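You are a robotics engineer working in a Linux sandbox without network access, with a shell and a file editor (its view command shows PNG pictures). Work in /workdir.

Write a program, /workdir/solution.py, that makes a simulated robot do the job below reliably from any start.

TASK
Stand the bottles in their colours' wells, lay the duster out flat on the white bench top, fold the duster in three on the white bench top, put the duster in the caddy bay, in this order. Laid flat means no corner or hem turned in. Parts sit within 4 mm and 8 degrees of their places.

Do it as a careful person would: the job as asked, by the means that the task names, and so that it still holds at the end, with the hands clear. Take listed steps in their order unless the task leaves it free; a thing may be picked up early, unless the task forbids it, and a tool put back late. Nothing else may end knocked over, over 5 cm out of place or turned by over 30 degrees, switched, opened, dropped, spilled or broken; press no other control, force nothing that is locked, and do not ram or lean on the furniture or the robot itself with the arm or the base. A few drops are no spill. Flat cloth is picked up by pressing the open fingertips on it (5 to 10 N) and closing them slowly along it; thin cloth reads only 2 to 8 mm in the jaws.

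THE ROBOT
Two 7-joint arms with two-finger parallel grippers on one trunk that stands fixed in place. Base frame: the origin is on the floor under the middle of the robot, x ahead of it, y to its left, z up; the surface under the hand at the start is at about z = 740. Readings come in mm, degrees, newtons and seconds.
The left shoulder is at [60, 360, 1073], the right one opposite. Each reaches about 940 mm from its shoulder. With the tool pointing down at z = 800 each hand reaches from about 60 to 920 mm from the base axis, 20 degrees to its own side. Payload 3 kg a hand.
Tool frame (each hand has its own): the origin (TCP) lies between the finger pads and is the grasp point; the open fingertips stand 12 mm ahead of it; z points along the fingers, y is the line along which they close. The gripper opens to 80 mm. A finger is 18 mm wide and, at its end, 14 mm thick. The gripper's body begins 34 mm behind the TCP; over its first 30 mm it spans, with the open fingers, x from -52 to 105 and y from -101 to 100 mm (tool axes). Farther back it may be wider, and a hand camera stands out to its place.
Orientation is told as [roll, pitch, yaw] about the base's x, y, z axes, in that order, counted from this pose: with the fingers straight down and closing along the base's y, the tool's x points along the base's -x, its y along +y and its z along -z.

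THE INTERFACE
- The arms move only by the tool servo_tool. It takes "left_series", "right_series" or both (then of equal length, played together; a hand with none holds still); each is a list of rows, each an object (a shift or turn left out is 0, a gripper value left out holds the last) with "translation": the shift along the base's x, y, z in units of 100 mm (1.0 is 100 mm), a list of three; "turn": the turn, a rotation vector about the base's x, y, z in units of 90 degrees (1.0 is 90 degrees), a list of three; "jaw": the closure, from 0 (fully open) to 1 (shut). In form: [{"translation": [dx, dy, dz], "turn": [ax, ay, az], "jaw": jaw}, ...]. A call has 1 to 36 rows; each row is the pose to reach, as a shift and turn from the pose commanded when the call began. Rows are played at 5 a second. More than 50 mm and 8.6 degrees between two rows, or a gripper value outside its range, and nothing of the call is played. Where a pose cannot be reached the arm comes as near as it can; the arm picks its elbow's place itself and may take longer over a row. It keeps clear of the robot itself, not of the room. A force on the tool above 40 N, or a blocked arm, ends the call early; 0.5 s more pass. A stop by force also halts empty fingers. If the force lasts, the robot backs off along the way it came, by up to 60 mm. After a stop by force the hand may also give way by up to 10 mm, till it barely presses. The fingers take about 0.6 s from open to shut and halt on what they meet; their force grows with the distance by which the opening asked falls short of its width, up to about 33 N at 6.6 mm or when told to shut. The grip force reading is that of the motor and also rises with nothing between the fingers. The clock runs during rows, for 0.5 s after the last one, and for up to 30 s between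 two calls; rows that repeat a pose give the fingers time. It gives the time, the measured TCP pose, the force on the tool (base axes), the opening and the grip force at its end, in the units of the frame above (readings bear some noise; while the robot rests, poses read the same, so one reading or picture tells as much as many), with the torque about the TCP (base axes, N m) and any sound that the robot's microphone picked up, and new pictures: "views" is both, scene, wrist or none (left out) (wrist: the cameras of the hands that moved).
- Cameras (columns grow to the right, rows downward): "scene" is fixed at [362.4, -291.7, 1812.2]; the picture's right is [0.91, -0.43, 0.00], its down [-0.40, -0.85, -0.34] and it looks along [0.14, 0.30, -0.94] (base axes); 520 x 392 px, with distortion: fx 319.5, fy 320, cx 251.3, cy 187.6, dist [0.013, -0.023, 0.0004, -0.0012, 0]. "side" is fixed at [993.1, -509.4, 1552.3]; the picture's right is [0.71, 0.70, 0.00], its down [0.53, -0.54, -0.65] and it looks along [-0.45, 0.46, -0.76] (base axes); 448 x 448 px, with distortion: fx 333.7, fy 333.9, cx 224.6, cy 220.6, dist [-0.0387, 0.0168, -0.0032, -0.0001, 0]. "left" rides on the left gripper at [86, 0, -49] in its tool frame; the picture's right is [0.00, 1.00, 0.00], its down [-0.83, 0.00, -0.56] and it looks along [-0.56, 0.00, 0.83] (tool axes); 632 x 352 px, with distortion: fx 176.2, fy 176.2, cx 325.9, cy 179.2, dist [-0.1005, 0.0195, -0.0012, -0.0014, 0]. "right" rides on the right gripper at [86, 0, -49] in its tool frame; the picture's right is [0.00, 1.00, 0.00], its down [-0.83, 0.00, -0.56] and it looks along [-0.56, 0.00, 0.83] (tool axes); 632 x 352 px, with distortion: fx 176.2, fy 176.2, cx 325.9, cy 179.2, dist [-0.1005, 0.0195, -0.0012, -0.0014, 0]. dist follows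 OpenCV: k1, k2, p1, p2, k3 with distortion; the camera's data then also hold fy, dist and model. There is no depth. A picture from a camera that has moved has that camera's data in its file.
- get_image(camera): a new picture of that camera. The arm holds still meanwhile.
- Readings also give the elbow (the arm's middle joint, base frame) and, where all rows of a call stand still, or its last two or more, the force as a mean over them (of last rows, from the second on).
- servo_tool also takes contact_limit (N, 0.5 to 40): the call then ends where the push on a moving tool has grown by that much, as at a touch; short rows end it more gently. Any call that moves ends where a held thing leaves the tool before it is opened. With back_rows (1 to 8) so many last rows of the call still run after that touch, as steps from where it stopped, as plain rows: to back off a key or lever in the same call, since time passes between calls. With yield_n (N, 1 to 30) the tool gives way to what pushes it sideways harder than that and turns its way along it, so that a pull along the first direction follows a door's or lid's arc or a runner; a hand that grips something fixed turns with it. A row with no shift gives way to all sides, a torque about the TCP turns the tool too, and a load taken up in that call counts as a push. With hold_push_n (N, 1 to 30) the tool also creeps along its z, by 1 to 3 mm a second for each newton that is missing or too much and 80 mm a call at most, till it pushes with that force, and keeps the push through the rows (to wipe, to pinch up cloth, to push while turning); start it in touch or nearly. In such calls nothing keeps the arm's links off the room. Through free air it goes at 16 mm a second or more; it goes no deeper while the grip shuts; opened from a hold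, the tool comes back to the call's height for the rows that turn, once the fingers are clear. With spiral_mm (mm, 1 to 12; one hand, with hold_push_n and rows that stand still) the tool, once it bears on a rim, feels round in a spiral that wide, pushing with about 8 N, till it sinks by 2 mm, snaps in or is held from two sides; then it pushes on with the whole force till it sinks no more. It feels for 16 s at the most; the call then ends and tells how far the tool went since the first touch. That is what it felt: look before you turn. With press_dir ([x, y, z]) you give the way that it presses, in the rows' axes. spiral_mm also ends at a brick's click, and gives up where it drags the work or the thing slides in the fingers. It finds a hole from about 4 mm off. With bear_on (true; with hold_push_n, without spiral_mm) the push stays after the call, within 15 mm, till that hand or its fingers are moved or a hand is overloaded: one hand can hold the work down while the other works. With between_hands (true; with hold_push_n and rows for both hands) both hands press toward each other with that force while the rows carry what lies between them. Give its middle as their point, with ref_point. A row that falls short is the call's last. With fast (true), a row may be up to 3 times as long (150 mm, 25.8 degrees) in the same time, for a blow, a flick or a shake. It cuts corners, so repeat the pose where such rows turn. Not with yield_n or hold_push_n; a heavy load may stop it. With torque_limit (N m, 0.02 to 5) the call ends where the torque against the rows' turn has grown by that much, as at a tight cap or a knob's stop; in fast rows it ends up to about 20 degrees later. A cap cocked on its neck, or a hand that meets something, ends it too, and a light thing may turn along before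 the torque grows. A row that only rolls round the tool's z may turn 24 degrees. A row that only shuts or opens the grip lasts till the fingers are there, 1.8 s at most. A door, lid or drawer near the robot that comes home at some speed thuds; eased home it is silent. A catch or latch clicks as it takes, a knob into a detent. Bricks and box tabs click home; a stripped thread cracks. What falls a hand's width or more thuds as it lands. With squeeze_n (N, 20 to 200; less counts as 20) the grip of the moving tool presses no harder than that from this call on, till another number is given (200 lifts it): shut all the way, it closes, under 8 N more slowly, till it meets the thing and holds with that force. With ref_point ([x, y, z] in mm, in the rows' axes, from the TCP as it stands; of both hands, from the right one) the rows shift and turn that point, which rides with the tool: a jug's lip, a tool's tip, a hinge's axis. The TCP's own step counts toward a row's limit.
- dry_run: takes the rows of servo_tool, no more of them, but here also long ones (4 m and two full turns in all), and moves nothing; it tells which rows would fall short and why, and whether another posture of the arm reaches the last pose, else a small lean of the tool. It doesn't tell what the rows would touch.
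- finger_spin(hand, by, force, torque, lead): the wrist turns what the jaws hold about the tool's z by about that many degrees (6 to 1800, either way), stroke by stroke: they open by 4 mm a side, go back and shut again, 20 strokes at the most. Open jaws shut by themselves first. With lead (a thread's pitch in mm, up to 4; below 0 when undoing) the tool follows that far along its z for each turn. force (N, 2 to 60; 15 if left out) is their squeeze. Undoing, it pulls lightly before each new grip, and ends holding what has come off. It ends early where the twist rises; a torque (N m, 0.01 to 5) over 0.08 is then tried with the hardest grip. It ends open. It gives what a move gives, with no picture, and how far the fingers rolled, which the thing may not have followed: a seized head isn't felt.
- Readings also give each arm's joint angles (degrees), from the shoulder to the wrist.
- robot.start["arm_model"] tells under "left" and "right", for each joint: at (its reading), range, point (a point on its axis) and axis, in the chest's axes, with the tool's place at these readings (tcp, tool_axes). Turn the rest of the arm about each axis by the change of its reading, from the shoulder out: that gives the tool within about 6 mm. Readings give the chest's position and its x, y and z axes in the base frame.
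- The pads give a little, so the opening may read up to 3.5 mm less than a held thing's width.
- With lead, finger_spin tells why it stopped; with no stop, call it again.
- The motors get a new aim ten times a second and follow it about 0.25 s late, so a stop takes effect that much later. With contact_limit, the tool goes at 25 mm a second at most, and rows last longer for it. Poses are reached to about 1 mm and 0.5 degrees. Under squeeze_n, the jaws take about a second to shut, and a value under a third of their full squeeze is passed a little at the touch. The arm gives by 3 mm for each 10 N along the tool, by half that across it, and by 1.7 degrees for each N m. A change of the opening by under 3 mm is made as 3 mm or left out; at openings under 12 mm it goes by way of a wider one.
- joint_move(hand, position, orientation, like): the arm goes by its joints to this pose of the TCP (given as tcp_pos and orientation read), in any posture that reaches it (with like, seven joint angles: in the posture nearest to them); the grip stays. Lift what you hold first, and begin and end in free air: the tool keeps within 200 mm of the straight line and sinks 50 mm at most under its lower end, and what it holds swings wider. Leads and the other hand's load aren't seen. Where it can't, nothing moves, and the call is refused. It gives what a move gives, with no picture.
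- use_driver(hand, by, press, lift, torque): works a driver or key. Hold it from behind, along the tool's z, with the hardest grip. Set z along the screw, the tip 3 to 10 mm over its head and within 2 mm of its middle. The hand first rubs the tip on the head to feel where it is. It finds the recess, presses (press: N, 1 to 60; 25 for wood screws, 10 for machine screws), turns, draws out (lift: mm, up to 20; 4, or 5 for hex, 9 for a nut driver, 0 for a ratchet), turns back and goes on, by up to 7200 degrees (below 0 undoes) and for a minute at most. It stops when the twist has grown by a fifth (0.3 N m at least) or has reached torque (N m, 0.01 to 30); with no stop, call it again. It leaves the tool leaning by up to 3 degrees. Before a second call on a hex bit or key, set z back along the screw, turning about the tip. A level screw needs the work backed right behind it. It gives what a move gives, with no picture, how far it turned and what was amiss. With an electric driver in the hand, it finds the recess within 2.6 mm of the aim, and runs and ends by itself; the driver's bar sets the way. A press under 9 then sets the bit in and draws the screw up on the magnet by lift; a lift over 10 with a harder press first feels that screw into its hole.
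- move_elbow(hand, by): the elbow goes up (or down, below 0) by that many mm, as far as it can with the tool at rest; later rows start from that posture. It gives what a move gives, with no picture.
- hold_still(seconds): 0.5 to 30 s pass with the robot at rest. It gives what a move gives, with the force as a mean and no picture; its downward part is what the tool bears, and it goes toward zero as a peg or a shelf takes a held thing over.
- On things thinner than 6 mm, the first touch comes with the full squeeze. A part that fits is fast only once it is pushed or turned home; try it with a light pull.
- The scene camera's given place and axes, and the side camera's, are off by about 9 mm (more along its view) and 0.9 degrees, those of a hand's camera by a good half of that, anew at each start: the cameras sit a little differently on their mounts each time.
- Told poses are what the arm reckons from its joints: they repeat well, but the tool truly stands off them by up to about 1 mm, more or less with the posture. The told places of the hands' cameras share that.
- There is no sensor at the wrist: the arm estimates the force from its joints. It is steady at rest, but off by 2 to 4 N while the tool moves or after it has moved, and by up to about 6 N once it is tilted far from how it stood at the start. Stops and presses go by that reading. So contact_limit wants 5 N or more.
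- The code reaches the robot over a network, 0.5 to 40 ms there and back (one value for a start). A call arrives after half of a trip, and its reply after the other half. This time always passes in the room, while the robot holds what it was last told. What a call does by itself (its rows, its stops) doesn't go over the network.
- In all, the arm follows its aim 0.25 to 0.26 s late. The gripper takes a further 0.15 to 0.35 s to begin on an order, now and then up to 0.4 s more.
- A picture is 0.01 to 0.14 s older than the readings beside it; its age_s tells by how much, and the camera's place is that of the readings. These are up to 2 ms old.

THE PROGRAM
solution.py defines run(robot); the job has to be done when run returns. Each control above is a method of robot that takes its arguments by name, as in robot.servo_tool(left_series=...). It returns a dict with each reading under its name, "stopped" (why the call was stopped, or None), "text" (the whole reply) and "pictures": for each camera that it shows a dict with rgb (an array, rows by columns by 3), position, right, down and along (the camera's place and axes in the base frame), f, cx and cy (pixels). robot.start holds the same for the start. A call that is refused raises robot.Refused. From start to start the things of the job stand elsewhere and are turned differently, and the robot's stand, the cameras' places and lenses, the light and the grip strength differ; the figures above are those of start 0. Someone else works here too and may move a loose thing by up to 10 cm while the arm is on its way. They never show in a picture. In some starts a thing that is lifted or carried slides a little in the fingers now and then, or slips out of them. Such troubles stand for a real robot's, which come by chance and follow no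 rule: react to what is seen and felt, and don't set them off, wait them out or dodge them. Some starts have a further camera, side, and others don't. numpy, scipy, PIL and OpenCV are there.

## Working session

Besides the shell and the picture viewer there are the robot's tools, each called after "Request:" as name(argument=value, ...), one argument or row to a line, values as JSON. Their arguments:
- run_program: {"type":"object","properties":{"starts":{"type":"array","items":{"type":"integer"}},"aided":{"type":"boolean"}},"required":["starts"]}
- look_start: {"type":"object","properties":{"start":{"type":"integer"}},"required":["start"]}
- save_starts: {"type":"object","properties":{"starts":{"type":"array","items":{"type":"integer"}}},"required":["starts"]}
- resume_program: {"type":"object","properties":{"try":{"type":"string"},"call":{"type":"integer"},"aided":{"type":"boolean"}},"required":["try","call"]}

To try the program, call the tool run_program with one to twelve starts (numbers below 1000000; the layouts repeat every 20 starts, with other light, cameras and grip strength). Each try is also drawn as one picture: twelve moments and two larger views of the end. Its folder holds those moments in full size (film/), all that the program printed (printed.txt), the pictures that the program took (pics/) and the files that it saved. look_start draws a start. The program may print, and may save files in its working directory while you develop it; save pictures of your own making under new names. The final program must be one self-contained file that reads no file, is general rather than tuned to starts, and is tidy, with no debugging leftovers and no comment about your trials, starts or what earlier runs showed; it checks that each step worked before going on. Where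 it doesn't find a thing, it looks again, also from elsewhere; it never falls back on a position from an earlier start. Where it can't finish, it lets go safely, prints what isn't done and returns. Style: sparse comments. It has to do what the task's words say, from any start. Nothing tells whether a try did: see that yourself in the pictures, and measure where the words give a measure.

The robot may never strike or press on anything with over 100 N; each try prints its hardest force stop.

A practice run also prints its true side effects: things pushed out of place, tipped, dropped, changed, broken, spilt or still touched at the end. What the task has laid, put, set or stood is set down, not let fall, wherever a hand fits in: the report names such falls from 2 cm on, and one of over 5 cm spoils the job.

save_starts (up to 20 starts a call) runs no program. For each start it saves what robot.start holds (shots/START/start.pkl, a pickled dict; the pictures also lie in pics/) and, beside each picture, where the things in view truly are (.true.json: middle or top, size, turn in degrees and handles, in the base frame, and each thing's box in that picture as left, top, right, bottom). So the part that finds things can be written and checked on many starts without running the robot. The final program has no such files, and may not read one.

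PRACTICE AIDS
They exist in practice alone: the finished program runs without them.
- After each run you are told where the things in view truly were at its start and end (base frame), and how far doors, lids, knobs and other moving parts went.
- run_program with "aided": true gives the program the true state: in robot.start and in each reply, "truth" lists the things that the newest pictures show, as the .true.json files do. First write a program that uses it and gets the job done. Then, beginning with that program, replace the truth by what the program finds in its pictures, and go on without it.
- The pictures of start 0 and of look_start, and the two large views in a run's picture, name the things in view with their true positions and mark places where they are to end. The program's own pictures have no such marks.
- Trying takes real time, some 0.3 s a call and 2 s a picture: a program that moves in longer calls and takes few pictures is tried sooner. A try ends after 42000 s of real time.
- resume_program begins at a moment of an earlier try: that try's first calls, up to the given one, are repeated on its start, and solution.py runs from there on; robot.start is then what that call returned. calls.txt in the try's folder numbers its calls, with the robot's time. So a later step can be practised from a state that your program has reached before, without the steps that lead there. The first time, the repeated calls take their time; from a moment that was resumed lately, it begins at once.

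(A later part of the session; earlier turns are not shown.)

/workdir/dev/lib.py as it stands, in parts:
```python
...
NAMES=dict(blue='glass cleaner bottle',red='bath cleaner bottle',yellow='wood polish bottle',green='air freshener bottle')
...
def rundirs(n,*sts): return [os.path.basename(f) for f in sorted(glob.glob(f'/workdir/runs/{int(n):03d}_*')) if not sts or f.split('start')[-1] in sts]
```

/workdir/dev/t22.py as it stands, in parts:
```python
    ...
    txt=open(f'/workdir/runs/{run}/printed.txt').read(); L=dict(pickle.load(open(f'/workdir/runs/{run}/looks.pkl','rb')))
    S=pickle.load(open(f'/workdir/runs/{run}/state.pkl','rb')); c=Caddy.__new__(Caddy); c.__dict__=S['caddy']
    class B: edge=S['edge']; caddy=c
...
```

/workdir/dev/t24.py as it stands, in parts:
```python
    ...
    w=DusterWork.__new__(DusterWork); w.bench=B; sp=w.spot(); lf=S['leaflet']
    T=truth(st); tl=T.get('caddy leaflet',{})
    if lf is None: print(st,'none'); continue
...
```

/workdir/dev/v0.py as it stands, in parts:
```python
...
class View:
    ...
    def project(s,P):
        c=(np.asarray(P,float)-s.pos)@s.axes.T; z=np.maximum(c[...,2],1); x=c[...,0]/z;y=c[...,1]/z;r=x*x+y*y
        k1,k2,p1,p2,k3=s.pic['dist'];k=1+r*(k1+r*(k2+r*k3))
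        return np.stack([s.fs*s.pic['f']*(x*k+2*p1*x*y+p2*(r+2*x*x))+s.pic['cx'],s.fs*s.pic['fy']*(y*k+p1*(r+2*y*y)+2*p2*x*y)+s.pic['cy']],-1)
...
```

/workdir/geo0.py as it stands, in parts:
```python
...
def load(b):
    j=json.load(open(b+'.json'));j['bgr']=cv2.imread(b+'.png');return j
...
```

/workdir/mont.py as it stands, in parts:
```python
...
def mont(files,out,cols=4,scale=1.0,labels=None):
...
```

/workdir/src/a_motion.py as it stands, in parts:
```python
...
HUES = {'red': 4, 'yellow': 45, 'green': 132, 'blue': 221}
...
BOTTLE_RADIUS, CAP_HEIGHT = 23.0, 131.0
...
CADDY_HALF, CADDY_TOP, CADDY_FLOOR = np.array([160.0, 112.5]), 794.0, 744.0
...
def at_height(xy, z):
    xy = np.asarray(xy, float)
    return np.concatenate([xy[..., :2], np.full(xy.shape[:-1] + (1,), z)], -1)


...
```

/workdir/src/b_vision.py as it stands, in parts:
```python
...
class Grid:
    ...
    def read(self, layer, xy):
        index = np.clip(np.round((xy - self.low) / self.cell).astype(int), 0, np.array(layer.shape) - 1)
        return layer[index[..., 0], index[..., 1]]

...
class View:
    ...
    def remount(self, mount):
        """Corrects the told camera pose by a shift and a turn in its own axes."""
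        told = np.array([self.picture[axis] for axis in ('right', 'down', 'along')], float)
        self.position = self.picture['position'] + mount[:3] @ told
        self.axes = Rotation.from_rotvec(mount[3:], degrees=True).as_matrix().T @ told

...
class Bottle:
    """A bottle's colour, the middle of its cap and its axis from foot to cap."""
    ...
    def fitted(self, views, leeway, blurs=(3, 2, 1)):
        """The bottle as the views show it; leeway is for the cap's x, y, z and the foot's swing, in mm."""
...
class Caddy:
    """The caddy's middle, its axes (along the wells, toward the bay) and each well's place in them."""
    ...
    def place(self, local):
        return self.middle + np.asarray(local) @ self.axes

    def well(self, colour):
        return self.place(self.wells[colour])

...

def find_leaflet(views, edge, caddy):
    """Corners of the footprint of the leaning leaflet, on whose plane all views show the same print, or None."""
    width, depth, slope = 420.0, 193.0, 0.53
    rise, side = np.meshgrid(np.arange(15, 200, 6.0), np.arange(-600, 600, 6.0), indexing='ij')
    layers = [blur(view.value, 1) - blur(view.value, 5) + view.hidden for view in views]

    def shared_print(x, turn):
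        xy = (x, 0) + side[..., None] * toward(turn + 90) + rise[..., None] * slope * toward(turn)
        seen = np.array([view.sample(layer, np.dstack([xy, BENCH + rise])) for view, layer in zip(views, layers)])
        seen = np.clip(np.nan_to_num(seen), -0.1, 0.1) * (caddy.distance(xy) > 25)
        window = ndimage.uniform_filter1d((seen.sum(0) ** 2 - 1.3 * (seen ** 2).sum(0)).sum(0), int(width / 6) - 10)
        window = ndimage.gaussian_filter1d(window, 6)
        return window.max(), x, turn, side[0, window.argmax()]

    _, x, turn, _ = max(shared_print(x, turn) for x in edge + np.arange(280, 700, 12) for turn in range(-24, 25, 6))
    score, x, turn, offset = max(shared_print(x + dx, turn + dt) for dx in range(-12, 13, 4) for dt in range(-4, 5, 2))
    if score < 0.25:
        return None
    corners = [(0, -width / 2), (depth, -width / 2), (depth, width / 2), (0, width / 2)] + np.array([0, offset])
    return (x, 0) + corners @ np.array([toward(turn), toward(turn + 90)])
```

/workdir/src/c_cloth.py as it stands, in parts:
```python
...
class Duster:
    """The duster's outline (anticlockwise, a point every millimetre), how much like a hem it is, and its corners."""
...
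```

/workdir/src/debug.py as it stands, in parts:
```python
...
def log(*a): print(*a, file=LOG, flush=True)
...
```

```bash
cd /workdir && cat > dev/t25.py <<'EOF'
from t9 import *
import re
def fl(views, edge, caddy, lo, tm):
    import inspect
    src=open('/workdir/src/b_vision.py').read(); src=src[src.index('def find_leaflet'):]
    src=src.replace('np.arange(280, 700, 12)',f'np.arange({lo}, 700, 12)').replace('range(-24, 25, 6)',f'range(-{tm}, {tm}+1, 6)').replace("    if score < 0.25:\n","    print(f'{score:.2f} x{x-edge:.0f} t{turn} o{offset}',end=' | ')\n    if score < 0.25:\n")
    g=dict(globals()); exec(src,g); return g['find_leaflet'](views,edge,caddy)
for run in rundirs(33,*sys.argv[1:]):
    S=pickle.load(open(f'/workdir/runs/{run}/state.pkl','rb')); c=Caddy.__new__(Caddy); c.__dict__=S['caddy']
    txt=open(f'/workdir/runs/{run}/log.txt').read()
    for m in re.findall(r'find_leaflet\[\[([^\]]*)\]',txt)[:3]:
        names=m.split(',')
        if names[0]=='V': names=[f'V{k}{h}' for k in (2,3,4,5) for h in 'lr']
        V=[load(run,f'{int(n[1:-1]):03d}{n[-1]}') for n in names]
        for v,n in zip(V,names): v.remount(S['mounts']['left' if n[-1]=='l' else 'right'])
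        print(run,names[0],end=' '); a=fl(V,S['edge'],c,280,24); b=fl(V,S['edge'],c,370,18); print(a.mean(0).round() if a is not None else None,b.mean(0).round() if b is not None else None, [v.T.get('caddy leaflet',{}).get('centre') for v in V][-1])
EOF
cd dev; python t25.py
```

```text
033_start43 V2l 3.20 x472 t-12 o-102.0 | 3.11 x470 t-12 o-102.0 | [ 765. -120.] [ 763. -120.] [768.0, -122.0, 873.0]
033_start44 V2l 0.65 x456 t2 o-66.0 | 0.64 x458 t2 o-72.0 | [923. -63.] [925. -69.] None
033_start47 V2l 1.71 x468 t-12 o114.0 | 1.67 x470 t-12 o120.0 | [854.  91.] [857.  97.] [847.0, 65.0, 873.0]
033_start48 V2l 0.44 x280 t18 o270.0 | 0.31 x402 t0 o-600.0 | [700. 287.] [ 910. -600.] None
033_start49 V2l 2.40 x480 t0 o-228.0 | 2.39 x482 t0 o-234.0 | [ 844. -228.] [ 846. -234.] [846.0, -229.0, 873.0]
033_start50 V2l 0.71 x516 t-4 o-120.0 | 0.71 x514 t-4 o-120.0 | [ 924. -126.] [ 922. -126.] [924.0, -96.0, 873.0]
033_start50 V20l 0.91 x516 t-4 o-120.0 | 0.91 x514 t-4 o-120.0 | [ 924. -126.] [ 922. -126.] [924.0, -96.0, 873.0]
033_start50 V108l 0.90 x516 t-4 o-120.0 | 0.91 x514 t-4 o-120.0 | [ 924. -126.] [ 922. -126.] [924.0, -96.0, 873.0]
033_start51 V2l 2.87 x448 t-12 o-6.0 | 2.86 x446 t-12 o0.0 | [757. -26.] [756. -20.] [757.0, -30.0, 873.0]
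033_start53 V2l 3.92 x392 t8 o-198.0 | 3.81 x390 t8 o-198.0 | [ 735. -183.] [ 733. -183.] [738.0, -209.0, 873.0]
033_start55 V2l 2.05 x496 t-10 o-132.0 | 2.02 x494 t-10 o-132.0 | [ 836. -147.] [ 834. -147.] [837.0, -136.0, 873.0]
033_start55 V55l 2.05 x496 t-10 o-132.0 | 2.04 x494 t-10 o-126.0 | [ 836. -147.] [ 835. -141.] [837.0, -136.0, 873.0]
033_start55 V69l 2.04 x496 t-10 o-132.0 | 2.02 x494 t-10 o-126.0 | [ 836. -147.] [ 835. -141.] [837.0, -136.0, 873.0]
033_start56 V2l 1.52 x424 t16 o-228.0 | 1.52 x426 t16 o-228.0 | [ 896. -193.] [ 898. -193.] [899.0, -192.0, 873.0]
033_start58 V2l 3.18 x456 t-14 o-90.0 | 3.12 x458 t-14 o-90.0 | [ 748. -111.] [ 750. -111.] [747.0, -106.0, 873.0]
033_start58 V78l 3.05 x456 t-14 o-90.0 | 2.99 x458 t-14 o-90.0 | [ 748. -111.] [ 750. -111.] [747.0, -106.0, 873.0]
033_start58 V93l 3.06 x456 t-14 o-90.0 | 3.00 x458 t-14 o-90.0 | [ 748. -111.] [ 750. -111.] [747.0, -106.0, 873.0]
033_start59 V2l 2.66 x400 t12 o-156.0 | 2.69 x402 t12 o-162.0 | [ 795. -133.] [ 798. -138.] [794.0, -153.0, 873.0]
```

```bash
cd /workdir/dev && ls ../runs/033_start58/v34* ../runs/033_start58/v35*; cat t9.py | head -40; cat > t26.py <<'EOF'
from t9 import *
run='033_start58'
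V=[load(run,n) for n in sys.argv[1:]]
mont([v.picture['rgb'][...,::-1] for v in V],'../v/a.png',2,1.3,sys.argv[1:])
EOF
cat ../mont.py
```

```text
../runs/033_start58/v347r.pkl
../runs/033_start58/v348r.pkl
../runs/033_start58/v352r.pkl
../runs/033_start58/v354r.pkl
from lib import *
def draw(d,v,z=743,half=170,cell=1.0):
    g=Grid(d.middle-half,d.middle+half,cell)
    im=np.dstack([v.sample(v.picture['rgb'][...,k].astype(np.float32),at_height(g.xy,z)) for k in (2,1,0)])
    im=np.clip(np.nan_to_num(im)*1.2,0,255).astype(np.uint8)
    px=lambda p:tuple(((p[:2]-g.low)/g.cell)[::-1].round().astype(int))
    for p in [q for c in d.creases() for q in d.outline[c]]: cv2.circle(im,px(p),1,(255,0,0),-1)
    for i in d.corners: cv2.circle(im,px(d.corner(i,1)[0]),4,(0,0,0),1)
    S=d.sides()
    if 0: cv2.line(im,px(d.outline[S[0][1]]),px(d.outline[S[0][2]]),(255,0,255),1)
    return im[::-1,::-1].copy()
class FarCaddy:
    def distance(s,xy): return np.full(xy.shape[:-1],999.)
    def local(s,xy): return xy
if __name__=='__main__':
  ims=[];labs=[]
  for st in range(20,30):
    V,pads,m=views(f'019_start{st}','right')
    t=truth(st)['duster']; C=np.array(t['own_corners']); c=np.array(t['centre'])
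    t0=time.time(); d=Duster(V[-2:-1],c[:2],FarCaddy()); t0=time.time()-t0
    tips=np.array([d.corner(i,1)[0] for i in d.corners]); k=np.linalg.norm(tips-C[1,:2],axis=1).argmin()
    print(st,round(t0,2),cv2.contourArea(d.polygon,True)>0,round(d.openness(),2),t['lies_open'],tips[k]-C[1,:2],[(round(float(s),1),int((b-a)%len(d.outline))) for s,a,b in d.sides()[:3]])
    ims.append(draw(d,V[-2],half=150)); labs.append(str(st))
  mont(ims,'../v/a.png',5,1,labs)
import sys,cv2,numpy as np
def mont(files,out,cols=4,scale=1.0,labels=None):
    ims=[cv2.imread(f) if isinstance(f,str) else f for f in files]
    ims=[cv2.resize(i,None,fx=scale,fy=scale,interpolation=cv2.INTER_AREA if scale<1 else cv2.INTER_CUBIC) for i in ims]
    h=max(i.shape[0] for i in ims);w=max(i.shape[1] for i in ims)
    rows=(len(ims)+cols-1)//cols
    M=np.zeros((rows*h,cols*w,3),np.uint8)
    for k,i in enumerate(ims):
        i=i.copy()
        lab=labels[k] if labels else (files[k][-22:] if isinstance(files[k],str) else str(k))
        cv2.putText(i,lab,(2,12),0,0.4,(255,0,0),1)
        M[k//cols*h:k//cols*h+i.shape[0],k%cols*w:k%cols*w+i.shape[1]]=i
    cv2.imwrite(out,M)
if __name__=='__main__':
    mont(sys.argv[4:],sys.argv[1],int(sys.argv[2]),float(sys.argv[3]))
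```

```bash
cd /workdir/dev && cat > t26.py <<'EOF'
from t9 import *
run='033_start58'
V=[load(run,n) for n in ('347r','348r','352r')]
S=pickle.load(open(f'/workdir/runs/{run}/state.pkl','rb')); c=Caddy.__new__(Caddy); c.__dict__=S['caddy']
ims=[v.picture['rgb'][...,::-1].copy() for v in V]
d=Duster(V[:2],c.place((0,37)),c,754)
for v,im in zip(V[:2],ims):
    for p in v.project(at_height(d.outline,754))[::3]: cv2.circle(im,tuple(p.round().astype(int)),0,(255,255,0),-1)
mont(ims,'../v/a.png',2,1.2,['347','348','352'])
EOF
python t26.py
```

```text
(no output)
```

View /workdir/v/a.png

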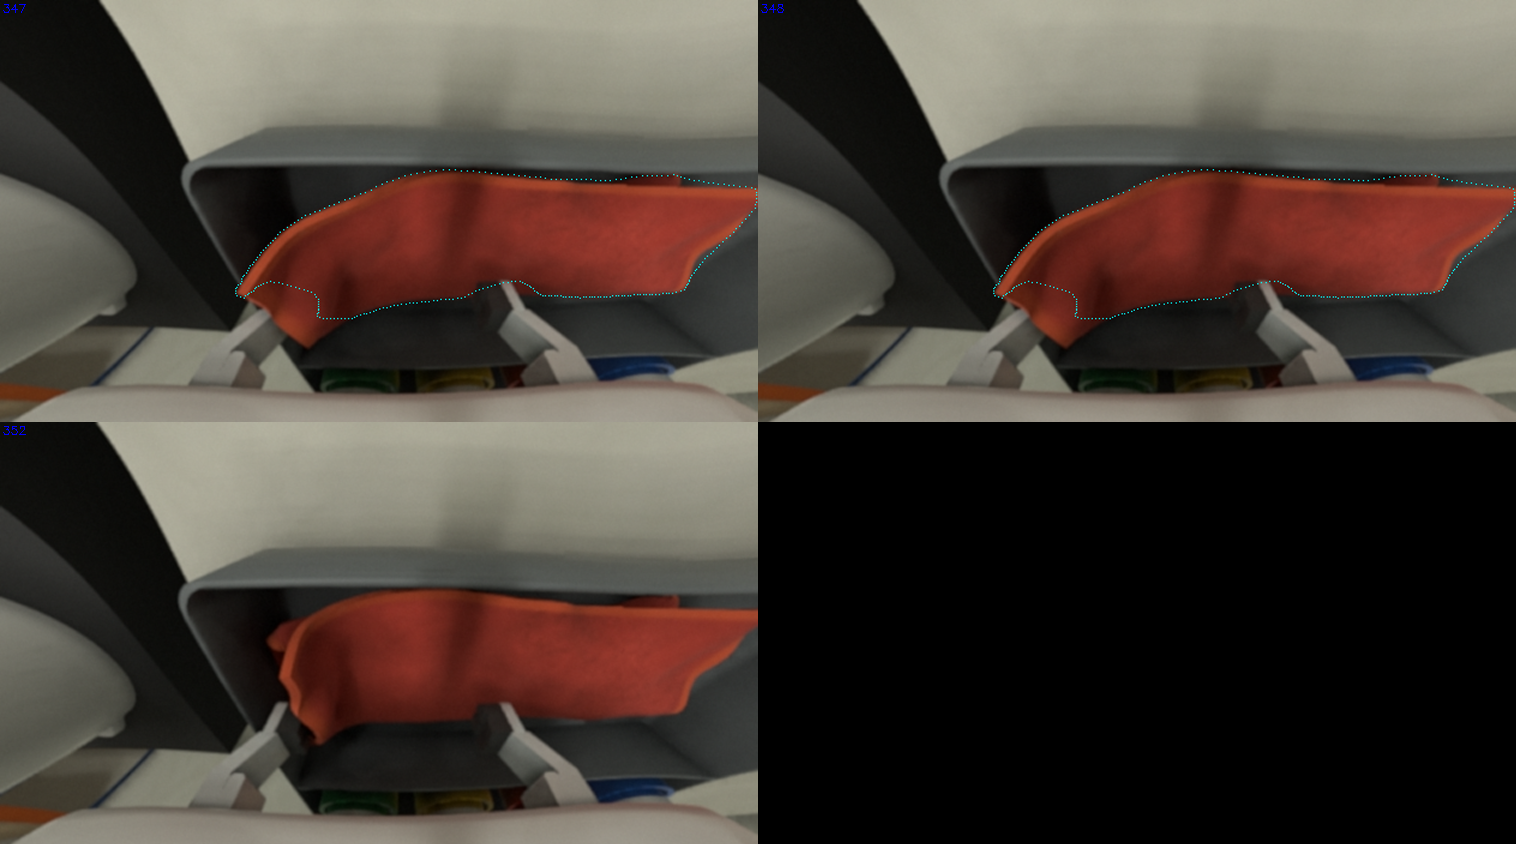

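```bash
cd /workdir && awk '/^ *#341 /,/^ *#356 /' runs/033_start58/log.txt | grep -e '#' -e 'TRUE duster' -e '!!' | sed 's/^ *//; s/  */ /g' | cut -c1-420
```

```text
#341 t=789.1 r36 [ 544.9 -357.9 1070.1][-90. -0. -0.] F[-1. -1. -1.] w=5.0 q3=24 
#342 t=789.8 r1 [ 544.8 -357.9 1070. ][-90. 0. 0.] F[-1. -1. -1.] w=5.0 q3=24 
#343 t=796.9 r33 [ 333.4 -355.6 771.9][-91. 0. 0.] F[-0. -1. -1.] w=5.0 q3=-13 
#344 t=798.1 r1 [ 333.5 -355.6 772. ][-91. 0. 0.] F[-0. -1. -1.] w=40.1 q3=-13 
#345 t=799.1 r5 [ 334.7 -355.7 790. ][-91. 0. 0.] F[ 0. 0. -1.] w=40.1 q3=8 {'right hand out of reach, approached as far as the arm can': 'row 2 (row 2: joint 4, 7 at its end (1 is at the shoulder); short by 6.0 mm and 0.0 degrees)'}
#346 t=800.2 r5 [ 334.9 -356.3 793.3][-91. 0. 0.] F[-0. -0. -0.] w=40.1 q3=19 {'right hand out of reach, approached as far as the arm can': 'row 1 (row 1: joint 4, 7 at its end (1 is at the shoulder); short by 37.0 mm and 0.0 degrees)'}
#347 t=801.5 r15 [ 334.9 -356.2 794.4][-90. 0. 0.] F[-0. -0. -1.] w=79.9 q3=20 {'right hand out of reach, approached as far as the arm can': 'row 1 (row 1: joint 4, 7 at its end (1 is at the shoulder); short by 16.0 mm and 7.0 degrees)'}
TRUE duster [388.0, -354.0, 761.0] [[507.0, -305.0, 770.0], [290.0, -319.0, 812.0], [283.0, -385.0, 782.0], [501.0, -348.0, 767.0]] 0.32 812.0
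#348 t=802.2 r15 [ 335. -356.2 794.4][-90. 0. 0.] F[-0. -0. -1.] w=79.9 q3=20 {'right hand out of reach, approached as far as the arm can': "row 1 (row 1: the arm would meet the robot's body; short by 23.0 mm and 7.0 degrees)"}
!! Retry in centre:1387 call 348
#349 t=803.7 r1 [ 334.9 -356.2 794.4][-90. 0. 0.] F[-1. -0. -1.] w=40.1 q3=20 
#350 t=804.5 r5 [ 334.9 -356.2 794.4][-90. 0. 0.] F[-1. -0. -1.] w=40.1 q3=20 {'right hand out of reach, approached as far as the arm can': 'row 1 (row 1: joint 4, 7 at its end (1 is at the shoulder); short by 12.0 mm and 0.0 degrees)'}
#351 t=805.7 r22 [ 335.9 -356.4 794.3][-90. 0. 0.] F[-1. -1. -0.] w=79.9 q3=20 {'right hand out of reach, approached as far as the arm can': 'row 1 (row 1: joint 4, 7 at its end (1 is at the shoulder); short by 44.0 mm and 0.0 degrees)'}
#352 t=None {'taken': ''}
TRUE duster [388.0, -353.0, 757.0] [[508.0, -306.0, 769.0], [300.0, -316.0, 800.0], [280.0, -383.0, 772.0], [501.0, -348.0, 766.0]] 0.33 800.0
!! Retry in repeat:1117 call 352
#353 t=806.6 r22 [ 335.9 -356.4 794.3][-90. 0. 0.] F[-1. -1. -0.] w=79.9 q3=20 {'right hand out of reach, approached as far as the arm can': 'row 1 (row 1: joint 4, 7 at its end (1 is at the shoulder); short by 45.0 mm and 0.0 degrees)'}
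#354 t=None {'taken': ''}
#355 t=807.5 r19 [ 335.9 -356.4 794.3][-90. 0. 0.] F[-0. -1. -0.] w=79.9 q3=20 {'right hand out of reach, approached as far as the arm can': 'row 1 (row 1: joint 4, 7 at its end (1 is at the shoulder); short by 39.0 mm and 0.0 degrees)'}
#356 t=808.2 r7 [ 335.9 -356.4 794.3][-90. 0. 0.] F[-1. -1. -0.] w=79.9 q3=20 {'right hand out of reach, approached as far as the arm can': 'row 1 (row 1: joint 4, 7 at its end (1 is at the shoulder); short by 42.0 mm and 0.0 degrees)'}
```

```bash
cd /workdir && for r in 033_start43 033_start51 033_start53 030_start43 030_start58 033_start47 033_start44; do echo == $r; awk '/^ *stow\[/{f=1} f{print}' runs/$r/log.txt | grep -e '#' | sed 's/^ *//; s/  */ /g' | awk '/w=(39|40)/ && !s {s=1; print p2; print p1} s && n<3 {print; n++} {p2=p1; p1=$0}' | cut -c1-260; done
```

```text
== 033_start43
#189 t=450.9 r3 [ 546.2 -358. 1070.4][-90. -0. -0.] F[-1. 0. -1.] w=6.4 q3=-10 
#190 t=458.6 r34 [ 320.1 -358.2 771.4][-90. 0. 0.] F[-1. -1. 1.] w=6.4 q3=11 
#191 t=459.8 r1 [ 320. -358. 771.5][-90. 0. 0.] F[-1. -1. -0.] w=40.3 q3=11 
#192 t=463.6 r5 [ 320.3 -357.9 831.7][-90. 0. 0.] F[ 1. 1. -1.] w=40.3 q3=-92 
#193 t=465.2 r4 [ 320.2 -358.3 989.8][-90. 0. 0.] F[-0. -0. 1.] w=40.3 q3=-122 
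== 033_start51
#466 t=1074.6 r4 [ 544.6 -257.6 1070.2][-90. 0. -0.] F[ 1. -2. 0.] w=5.3 q3=-6 
#467 t=1082.0 r34 [ 320.2 -257.9 771.4][-90. 0. -0.] F[ 0. -0. 2.] w=5.3 q3=6 
#468 t=1087.5 r1 [ 320.1 -258. 771.5][-90. 0. -0.] F[ 1. -1. 2.] w=40.3 q3=6 
#469 t=1091.7 r5 [ 319.7 -257.7 831.6][-90. 0. -0.] F[ 1. -0. 0.] w=40.3 q3=-97 
#470 t=1093.2 r4 [ 320. -257.8 990.1][-90. 0. -0.] F[ 0. -2. 1.] w=40.3 q3=-124 
== 033_start53
#436 t=1049.1 r4 [ 545.6 -357.2 1069.2][-90. 0. 0.] F[-1. -0. -1.] w=4.6 q3=13 {'stops so far': '1, the hardest at 40 N'}
#437 t=1056.2 r33 [ 333.3 -356.6 772.6][-90. -0. 0.] F[ 0. -2. 1.] w=4.6 q3=-12 {'stops so far': '1, the hardest at 40 N'}
#438 t=1057.5 r1 [ 333.4 -356.6 772.6][-90. -0. -0.] F[ 1. -2. 1.] w=39.6 q3=-12 {'stops so far': '1, the hardest at 40 N'}
#439 t=1058.5 r5 [ 333.7 -357.2 790.7][-90. -0. 0.] F[-1. -2. 1.] w=39.6 q3=7 {'right hand out of reach, approached as far as the arm can': 'row 2 (row 2: joint 4, 7 at its end (1 is at the shoulder); short by 6.0 mm and 0.0 degrees)', 'stops so far': '1, the 
#440 t=1059.6 r5 [ 334.8 -356.9 793.9][-90. -0. 0.] F[-0. -1. 0.] w=39.6 q3=20 {'right hand out of reach, approached as far as the arm can': 'row 1 (row 1: joint 4, 7 at its end (1 is at the shoulder); short by 36.0 mm and 0.0 degrees)', 'stops so far': '1, th
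== 030_start43
#298 t=570.7 r3 [ 545.3 -364.4 1070. ][-90. 0. 0.] F[ 2. -0. 0.] w=5.2 q3=23 {'stops so far': '1, the hardest at 40 N'}
#299 t=579.6 r34 [ 316.3 -364. 772.3][-90. -0. -0.] F[1. 1. 1.] w=5.2 q3=118 {'stops so far': '1, the hardest at 40 N'}
#300 t=580.7 r1 [ 316.4 -364. 772.3][-90. -0. -0.] F[0. 0. 1.] w=40.0 q3=118 {'stops so far': '1, the hardest at 40 N'}
#301 t=582.2 r5 [ 316.3 -364.1 831.6][-90. 0. -0.] F[0. 0. 0.] w=40.0 q3=87 {'stops so far': '1, the hardest at 40 N'}
#302 t=587.0 r18 [ 475.9 -363.6 960.3][ 0. 20. 0.] F[-2. 1. 1.] w=80.0 q3=84 {'stops so far': '1, the hardest at 40 N'}
== 030_start58
== 033_start47
#221 t=461.2 r5 [ 595.6 -258. 1070.4][-90. 0. -0.] F[1. 2. 0.] w=6.0 q3=4 
#222 t=468.5 r34 [ 371.1 -258. 771.9][-90. 0. 0.] F[-0. -1. 1.] w=6.0 q3=0 
#223 t=469.6 r1 [ 371.1 -257.9 771.9][-90. 0. 0.] F[-1. -1. 1.] w=40.0 q3=0 
#224 t=471.1 r5 [ 370.2 -257.7 831.3][-90. 0. 0.] F[ 0. -1. 0.] w=40.0 q3=0 
#225 t=472.4 r4 [ 370.9 -257.9 990.2][-90. 0. 0.] F[ 0. -1. -1.] w=40.0 q3=-1 
== 033_start44
#470 t=1130.0 r5 [ 694.8 -357.6 1070.1][-90. -0. -0.] F[-1. -2. -1.] w=7.9 q3=-14 
#471 t=1137.3 r34 [ 469.9 -357.2 772.3][-90. 0. 0.] F[-1. -2. -1.] w=7.9 q3=-6 
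#472 t=1138.4 r1 [ 469.9 -357.3 772.3][-90. 0. 0.] F[-1. -2. -1.] w=39.8 q3=-6 
#473 t=1139.9 r5 [ 469.3 -357.3 832.2][-90. 0. 0.] F[-0. -2. -2.] w=39.9 q3=-13 
#474 t=1141.2 r4 [ 469.5 -357.7 989.6][-90. 0. 0.] F[-0. -3. -1.] w=39.9 q3=-13 
```

```bash
cd /workdir && python - <<'EOF'
import pickle,json
s=pickle.load(open('shots/3/start.pkl','rb'))
m=s['arm_model']
print(json.dumps(m['right'])[:2200]); print(m.keys())
EOF
ls dev
```

```text
{"at": [11.03, 17.54, 4.52, 105.44, -1.66, 57.15, 16.21], "range": [[-164.0, 164.0], [-99.0, 99.0], [-164.0, 164.0], [6.0, 174.0], [-164.0, 164.0], [-33.0, 179.0], [-209.0, 119.0]], "point": [[60.0, -360.0, 0.0], [60.0, -360.0, 0.0], [153.5, -341.8, 301.3], [229.2, -320.4, 276.5], [582.4, -220.1, 137.1], [582.4, -220.1, 137.1], [666.8, -195.6, 29.9]], "axis": [[0.0, 0.0, 1.0], [-0.1913, 0.9815, 0.0], [0.2958, 0.0577, 0.9535], [-0.2645, 0.9641, 0.0238], [0.806, 0.2345, -0.5435], [-0.2797, 0.9601, -0.0005], [-0.001, -0.0009, -1.0]], "slides": [false, false, false, false, false, false, false], "tcp": [666.7, -195.6, -70.1], "tool_axes": [[-1.0, -0.0006, 0.001], [-0.0006, 1.0, -0.0009], [-0.001, -0.0009, -1.0]]}
dict_keys(['left', 'right'])
cal.pkl
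cal.py
cal2.py
lib.py
looks.py
t1.py
t10.py
t11.py
t2.py
t20.py
t21.py
t22.py
t23.py
t24.py
t25.py
t26.py
t3.py
t4.py
t5.py
t6.py
t7.py
t8.py
t9.py
v0.py
```

```bash
cd /workdir && for r in 033_start50 033_start55 033_start58; do echo == $r; grep -e 'find_bottle' -e 'insert\[' runs/$r/log.txt | sed 's/^ *//; s/\[\[[^]]*\]//; s/  */ /g' | cut -c1-130 | tail -14; done
```

```text
== 033_start50
find_bottle,red] -> <red [ 580.2 -288.1 871. ] ax[0. 0.] q=0.86>
find_bottle,yellow] -> <yellow [589.5 145.7 871. ] ax[0. 0.] q=0.85>
find_bottle,green] -> <green [676. 135.6 871. ] ax[0. 0.] q=0.86>
find_bottle,blue] -> <blue [547.8 234.3 871. ] ax[0. 0.] q=0.88>
find_bottle,blue,<<run_path>.Grid object at 0x7f8a11b8851] -> None
insert[red]
insert[yellow]
insert[yellow]
insert[blue]
insert[green]
find_bottle,red] -> <red [ 563. -529.7 871. ] ax[0. 0.] q=0.58>
find_bottle,yellow] -> <yellow [ 484.7 -529. 871. ] ax[0. 0.] q=0.61>
find_bottle,green] -> <green [ 405.7 -527.1 871. ] ax[0. 0.] q=0.58>
find_bottle,blue] -> <blue [ 642.5 -530. 871. ] ax[0. 0.] q=0.58>
== 033_start55
insert[yellow]
find_bottle,red,<<run_path>.Grid object at 0x7f3ce5a3c9d] -> None
find_bottle,red] -> <red [710.1 201.5 871. ] ax[0. 0.] q=0.89>
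find_bottle,yellow] -> <yellow [ 434.7 -430.2 871. ] ax[0. 0.] q=0.61>
find_bottle,green] -> <green [583.5 57.7 871. ] ax[0. 0.] q=0.88>
find_bottle,blue] -> <blue [630.8 418.5 871. ] ax[0. 0.] q=0.90>
insert[green]
find_bottle,red] -> <red [710.1 201.6 871. ] ax[0. 0.] q=0.89>
find_bottle,yellow] -> <yellow [ 434.6 -429.9 871. ] ax[0. 0.] q=0.62>
find_bottle,green] -> <green [471.2 -54.2 871. ] ax[0. 0.] q=0.87>
find_bottle,blue] -> <blue [630.8 418.6 871. ] ax[0. 0.] q=0.89>
insert[green]
insert[red]
insert[blue]
== 033_start58
find_bottle,red,<<run_path>.Grid object at 0x7fc3a5e789d] -> None
insert[yellow]
insert[green]
find_bottle,red] -> <red [672.5 403.4 871. ] ax[0. 0.] q=0.80>
find_bottle,yellow] -> <yellow [ 383.7 -475.8 871. ] ax[0. 0.] q=0.54>
find_bottle,green] -> <green [ 402.9 -140.7 871. ] ax[0. 0.] q=0.88>
find_bottle,blue] -> <blue [ 540.6 -479.1 871. ] ax[0. 0.] q=0.62>
insert[green]
find_bottle,red] -> <red [672.7 403.3 871. ] ax[0. 0.] q=0.80>
find_bottle,yellow] -> <yellow [ 384.3 -476.4 871. ] ax[0. 0.] q=0.52>
find_bottle,green] -> <green [ 345.8 -212.8 871. ] ax[0. 0.] q=0.84>
find_bottle,blue] -> <blue [ 540.7 -479.1 871. ] ax[0. 0.] q=0.62>
insert[green]
insert[red]
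```

```bash
cd /workdir && cat > dev/t27.py <<'EOF'
from t9 import *
import re
for run in rundirs(33)+rundirs(30):
    S=pickle.load(open(f'/workdir/runs/{run}/state.pkl','rb')); c=Caddy.__new__(Caddy); c.__dict__=S['caddy']
    txt=open(f'/workdir/runs/{run}/log.txt').read()
    for m in re.findall(r'find_leaflet\[\[([^\]]*)\]',txt)[:4]:
        names=m.split(',')
        if names[0]=='V': names=[f'V{k}{h}' for k in (2,3,4,5) for h in 'lr']
        V=[load(run,f'{int(n[1:-1]):03d}{n[-1]}') for n in names]
        for v,n in zip(V,names): v.remount(S['mounts']['left' if n[-1]=='l' else 'right'])
        out=[]
        for col in HUES:
            b=Bottle(col,at_height(c.well(col),CADDY_FLOOR+CAP_HEIGHT)).fitted(V,(3,3,0,0,0),(2,1))
            t=V[-1].T.get(NAMES[col],{}).get('centre',[0,0])
            out.append(f"{b.quality:.2f}{'*' if np.linalg.norm(np.array(t[:2])-c.well(col))<15 else ' '}")
        print(run,names[0],*out)
EOF
cd dev; time python t27.py
```

```text
033_start43 V2l 0.22  0.10  0.01  0.13 
033_start44 V2l 0.10  0.12  0.27  0.13 
033_start47 V2l 0.23  0.19  0.20  0.03 
033_start48 V2l 0.09  0.09  0.15  0.16 
033_start49 V2l 0.15  0.10  0.14  0.05 
033_start50 V2l 0.08  0.19  0.15  0.05 
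033_start50 V20l 0.08  0.18  0.17  0.09 
033_start50 V108l 0.65* 0.67* 0.64* 0.61*
033_start51 V2l 0.14  0.15  0.06  0.17 
033_start53 V2l 0.23  0.15  0.02  0.12 
033_start55 V2l 0.19  0.14  0.09  0.12 
033_start55 V55l 0.18  0.64* 0.10  0.11 
033_start55 V69l 0.17  0.64* 0.09  0.12 
033_start56 V2l 0.05  0.14  0.10  0.08 
033_start58 V2l 0.21  0.25  0.03  0.13 
033_start58 V78l 0.22  0.59* 0.03  0.64*
033_start58 V93l 0.23  0.58* 0.03  0.65*
033_start59 V2l 0.12  0.13  0.06  0.10 
030_start41 V2l 0.15  0.18  0.20  0.05 
030_start43 V2l 0.22  0.11  0.01  0.16 
030_start44 V2l 0.08  0.13  0.28  0.12 
030_start45 V2l 0.16  0.14  0.17  0.07 
030_start45 V64l 0.62* 0.13  0.16  0.09 
030_start45 V74l 0.62* 0.14  0.17  0.12 
030_start45 V84l 0.63* 0.15  0.18  0.11 
030_start46 V2l 0.20  0.15  0.10  0.12 
030_start47 V2l 0.22  0.20  0.22  0.06 
030_start48 V2l 0.09  0.08  0.14  0.17 
030_start48 V74l 0.08  0.08  0.27  0.56*
030_start49 V2l 0.15  0.10  0.14  0.04 
030_start49 V62l 0.68* 0.09  0.18  0.62*
030_start49 V136l 0.68* 0.61* 0.09  0.64*
030_start52 V2l 0.06  0.16  0.15  0.11 
030_start54 V2l 0.11  0.12  0.23  0.09 
030_start57 V2l 0.19  0.23  0.16  0.14 
030_start57 V32l 0.19  0.21  0.15  0.14 
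030_start58 V2l 0.20  0.22  0.02  0.12 
030_start58 V52l 0.22  0.22  0.03  0.64*
real	0m31.021s
user	0m30.421s
sys	0m0.381s
```

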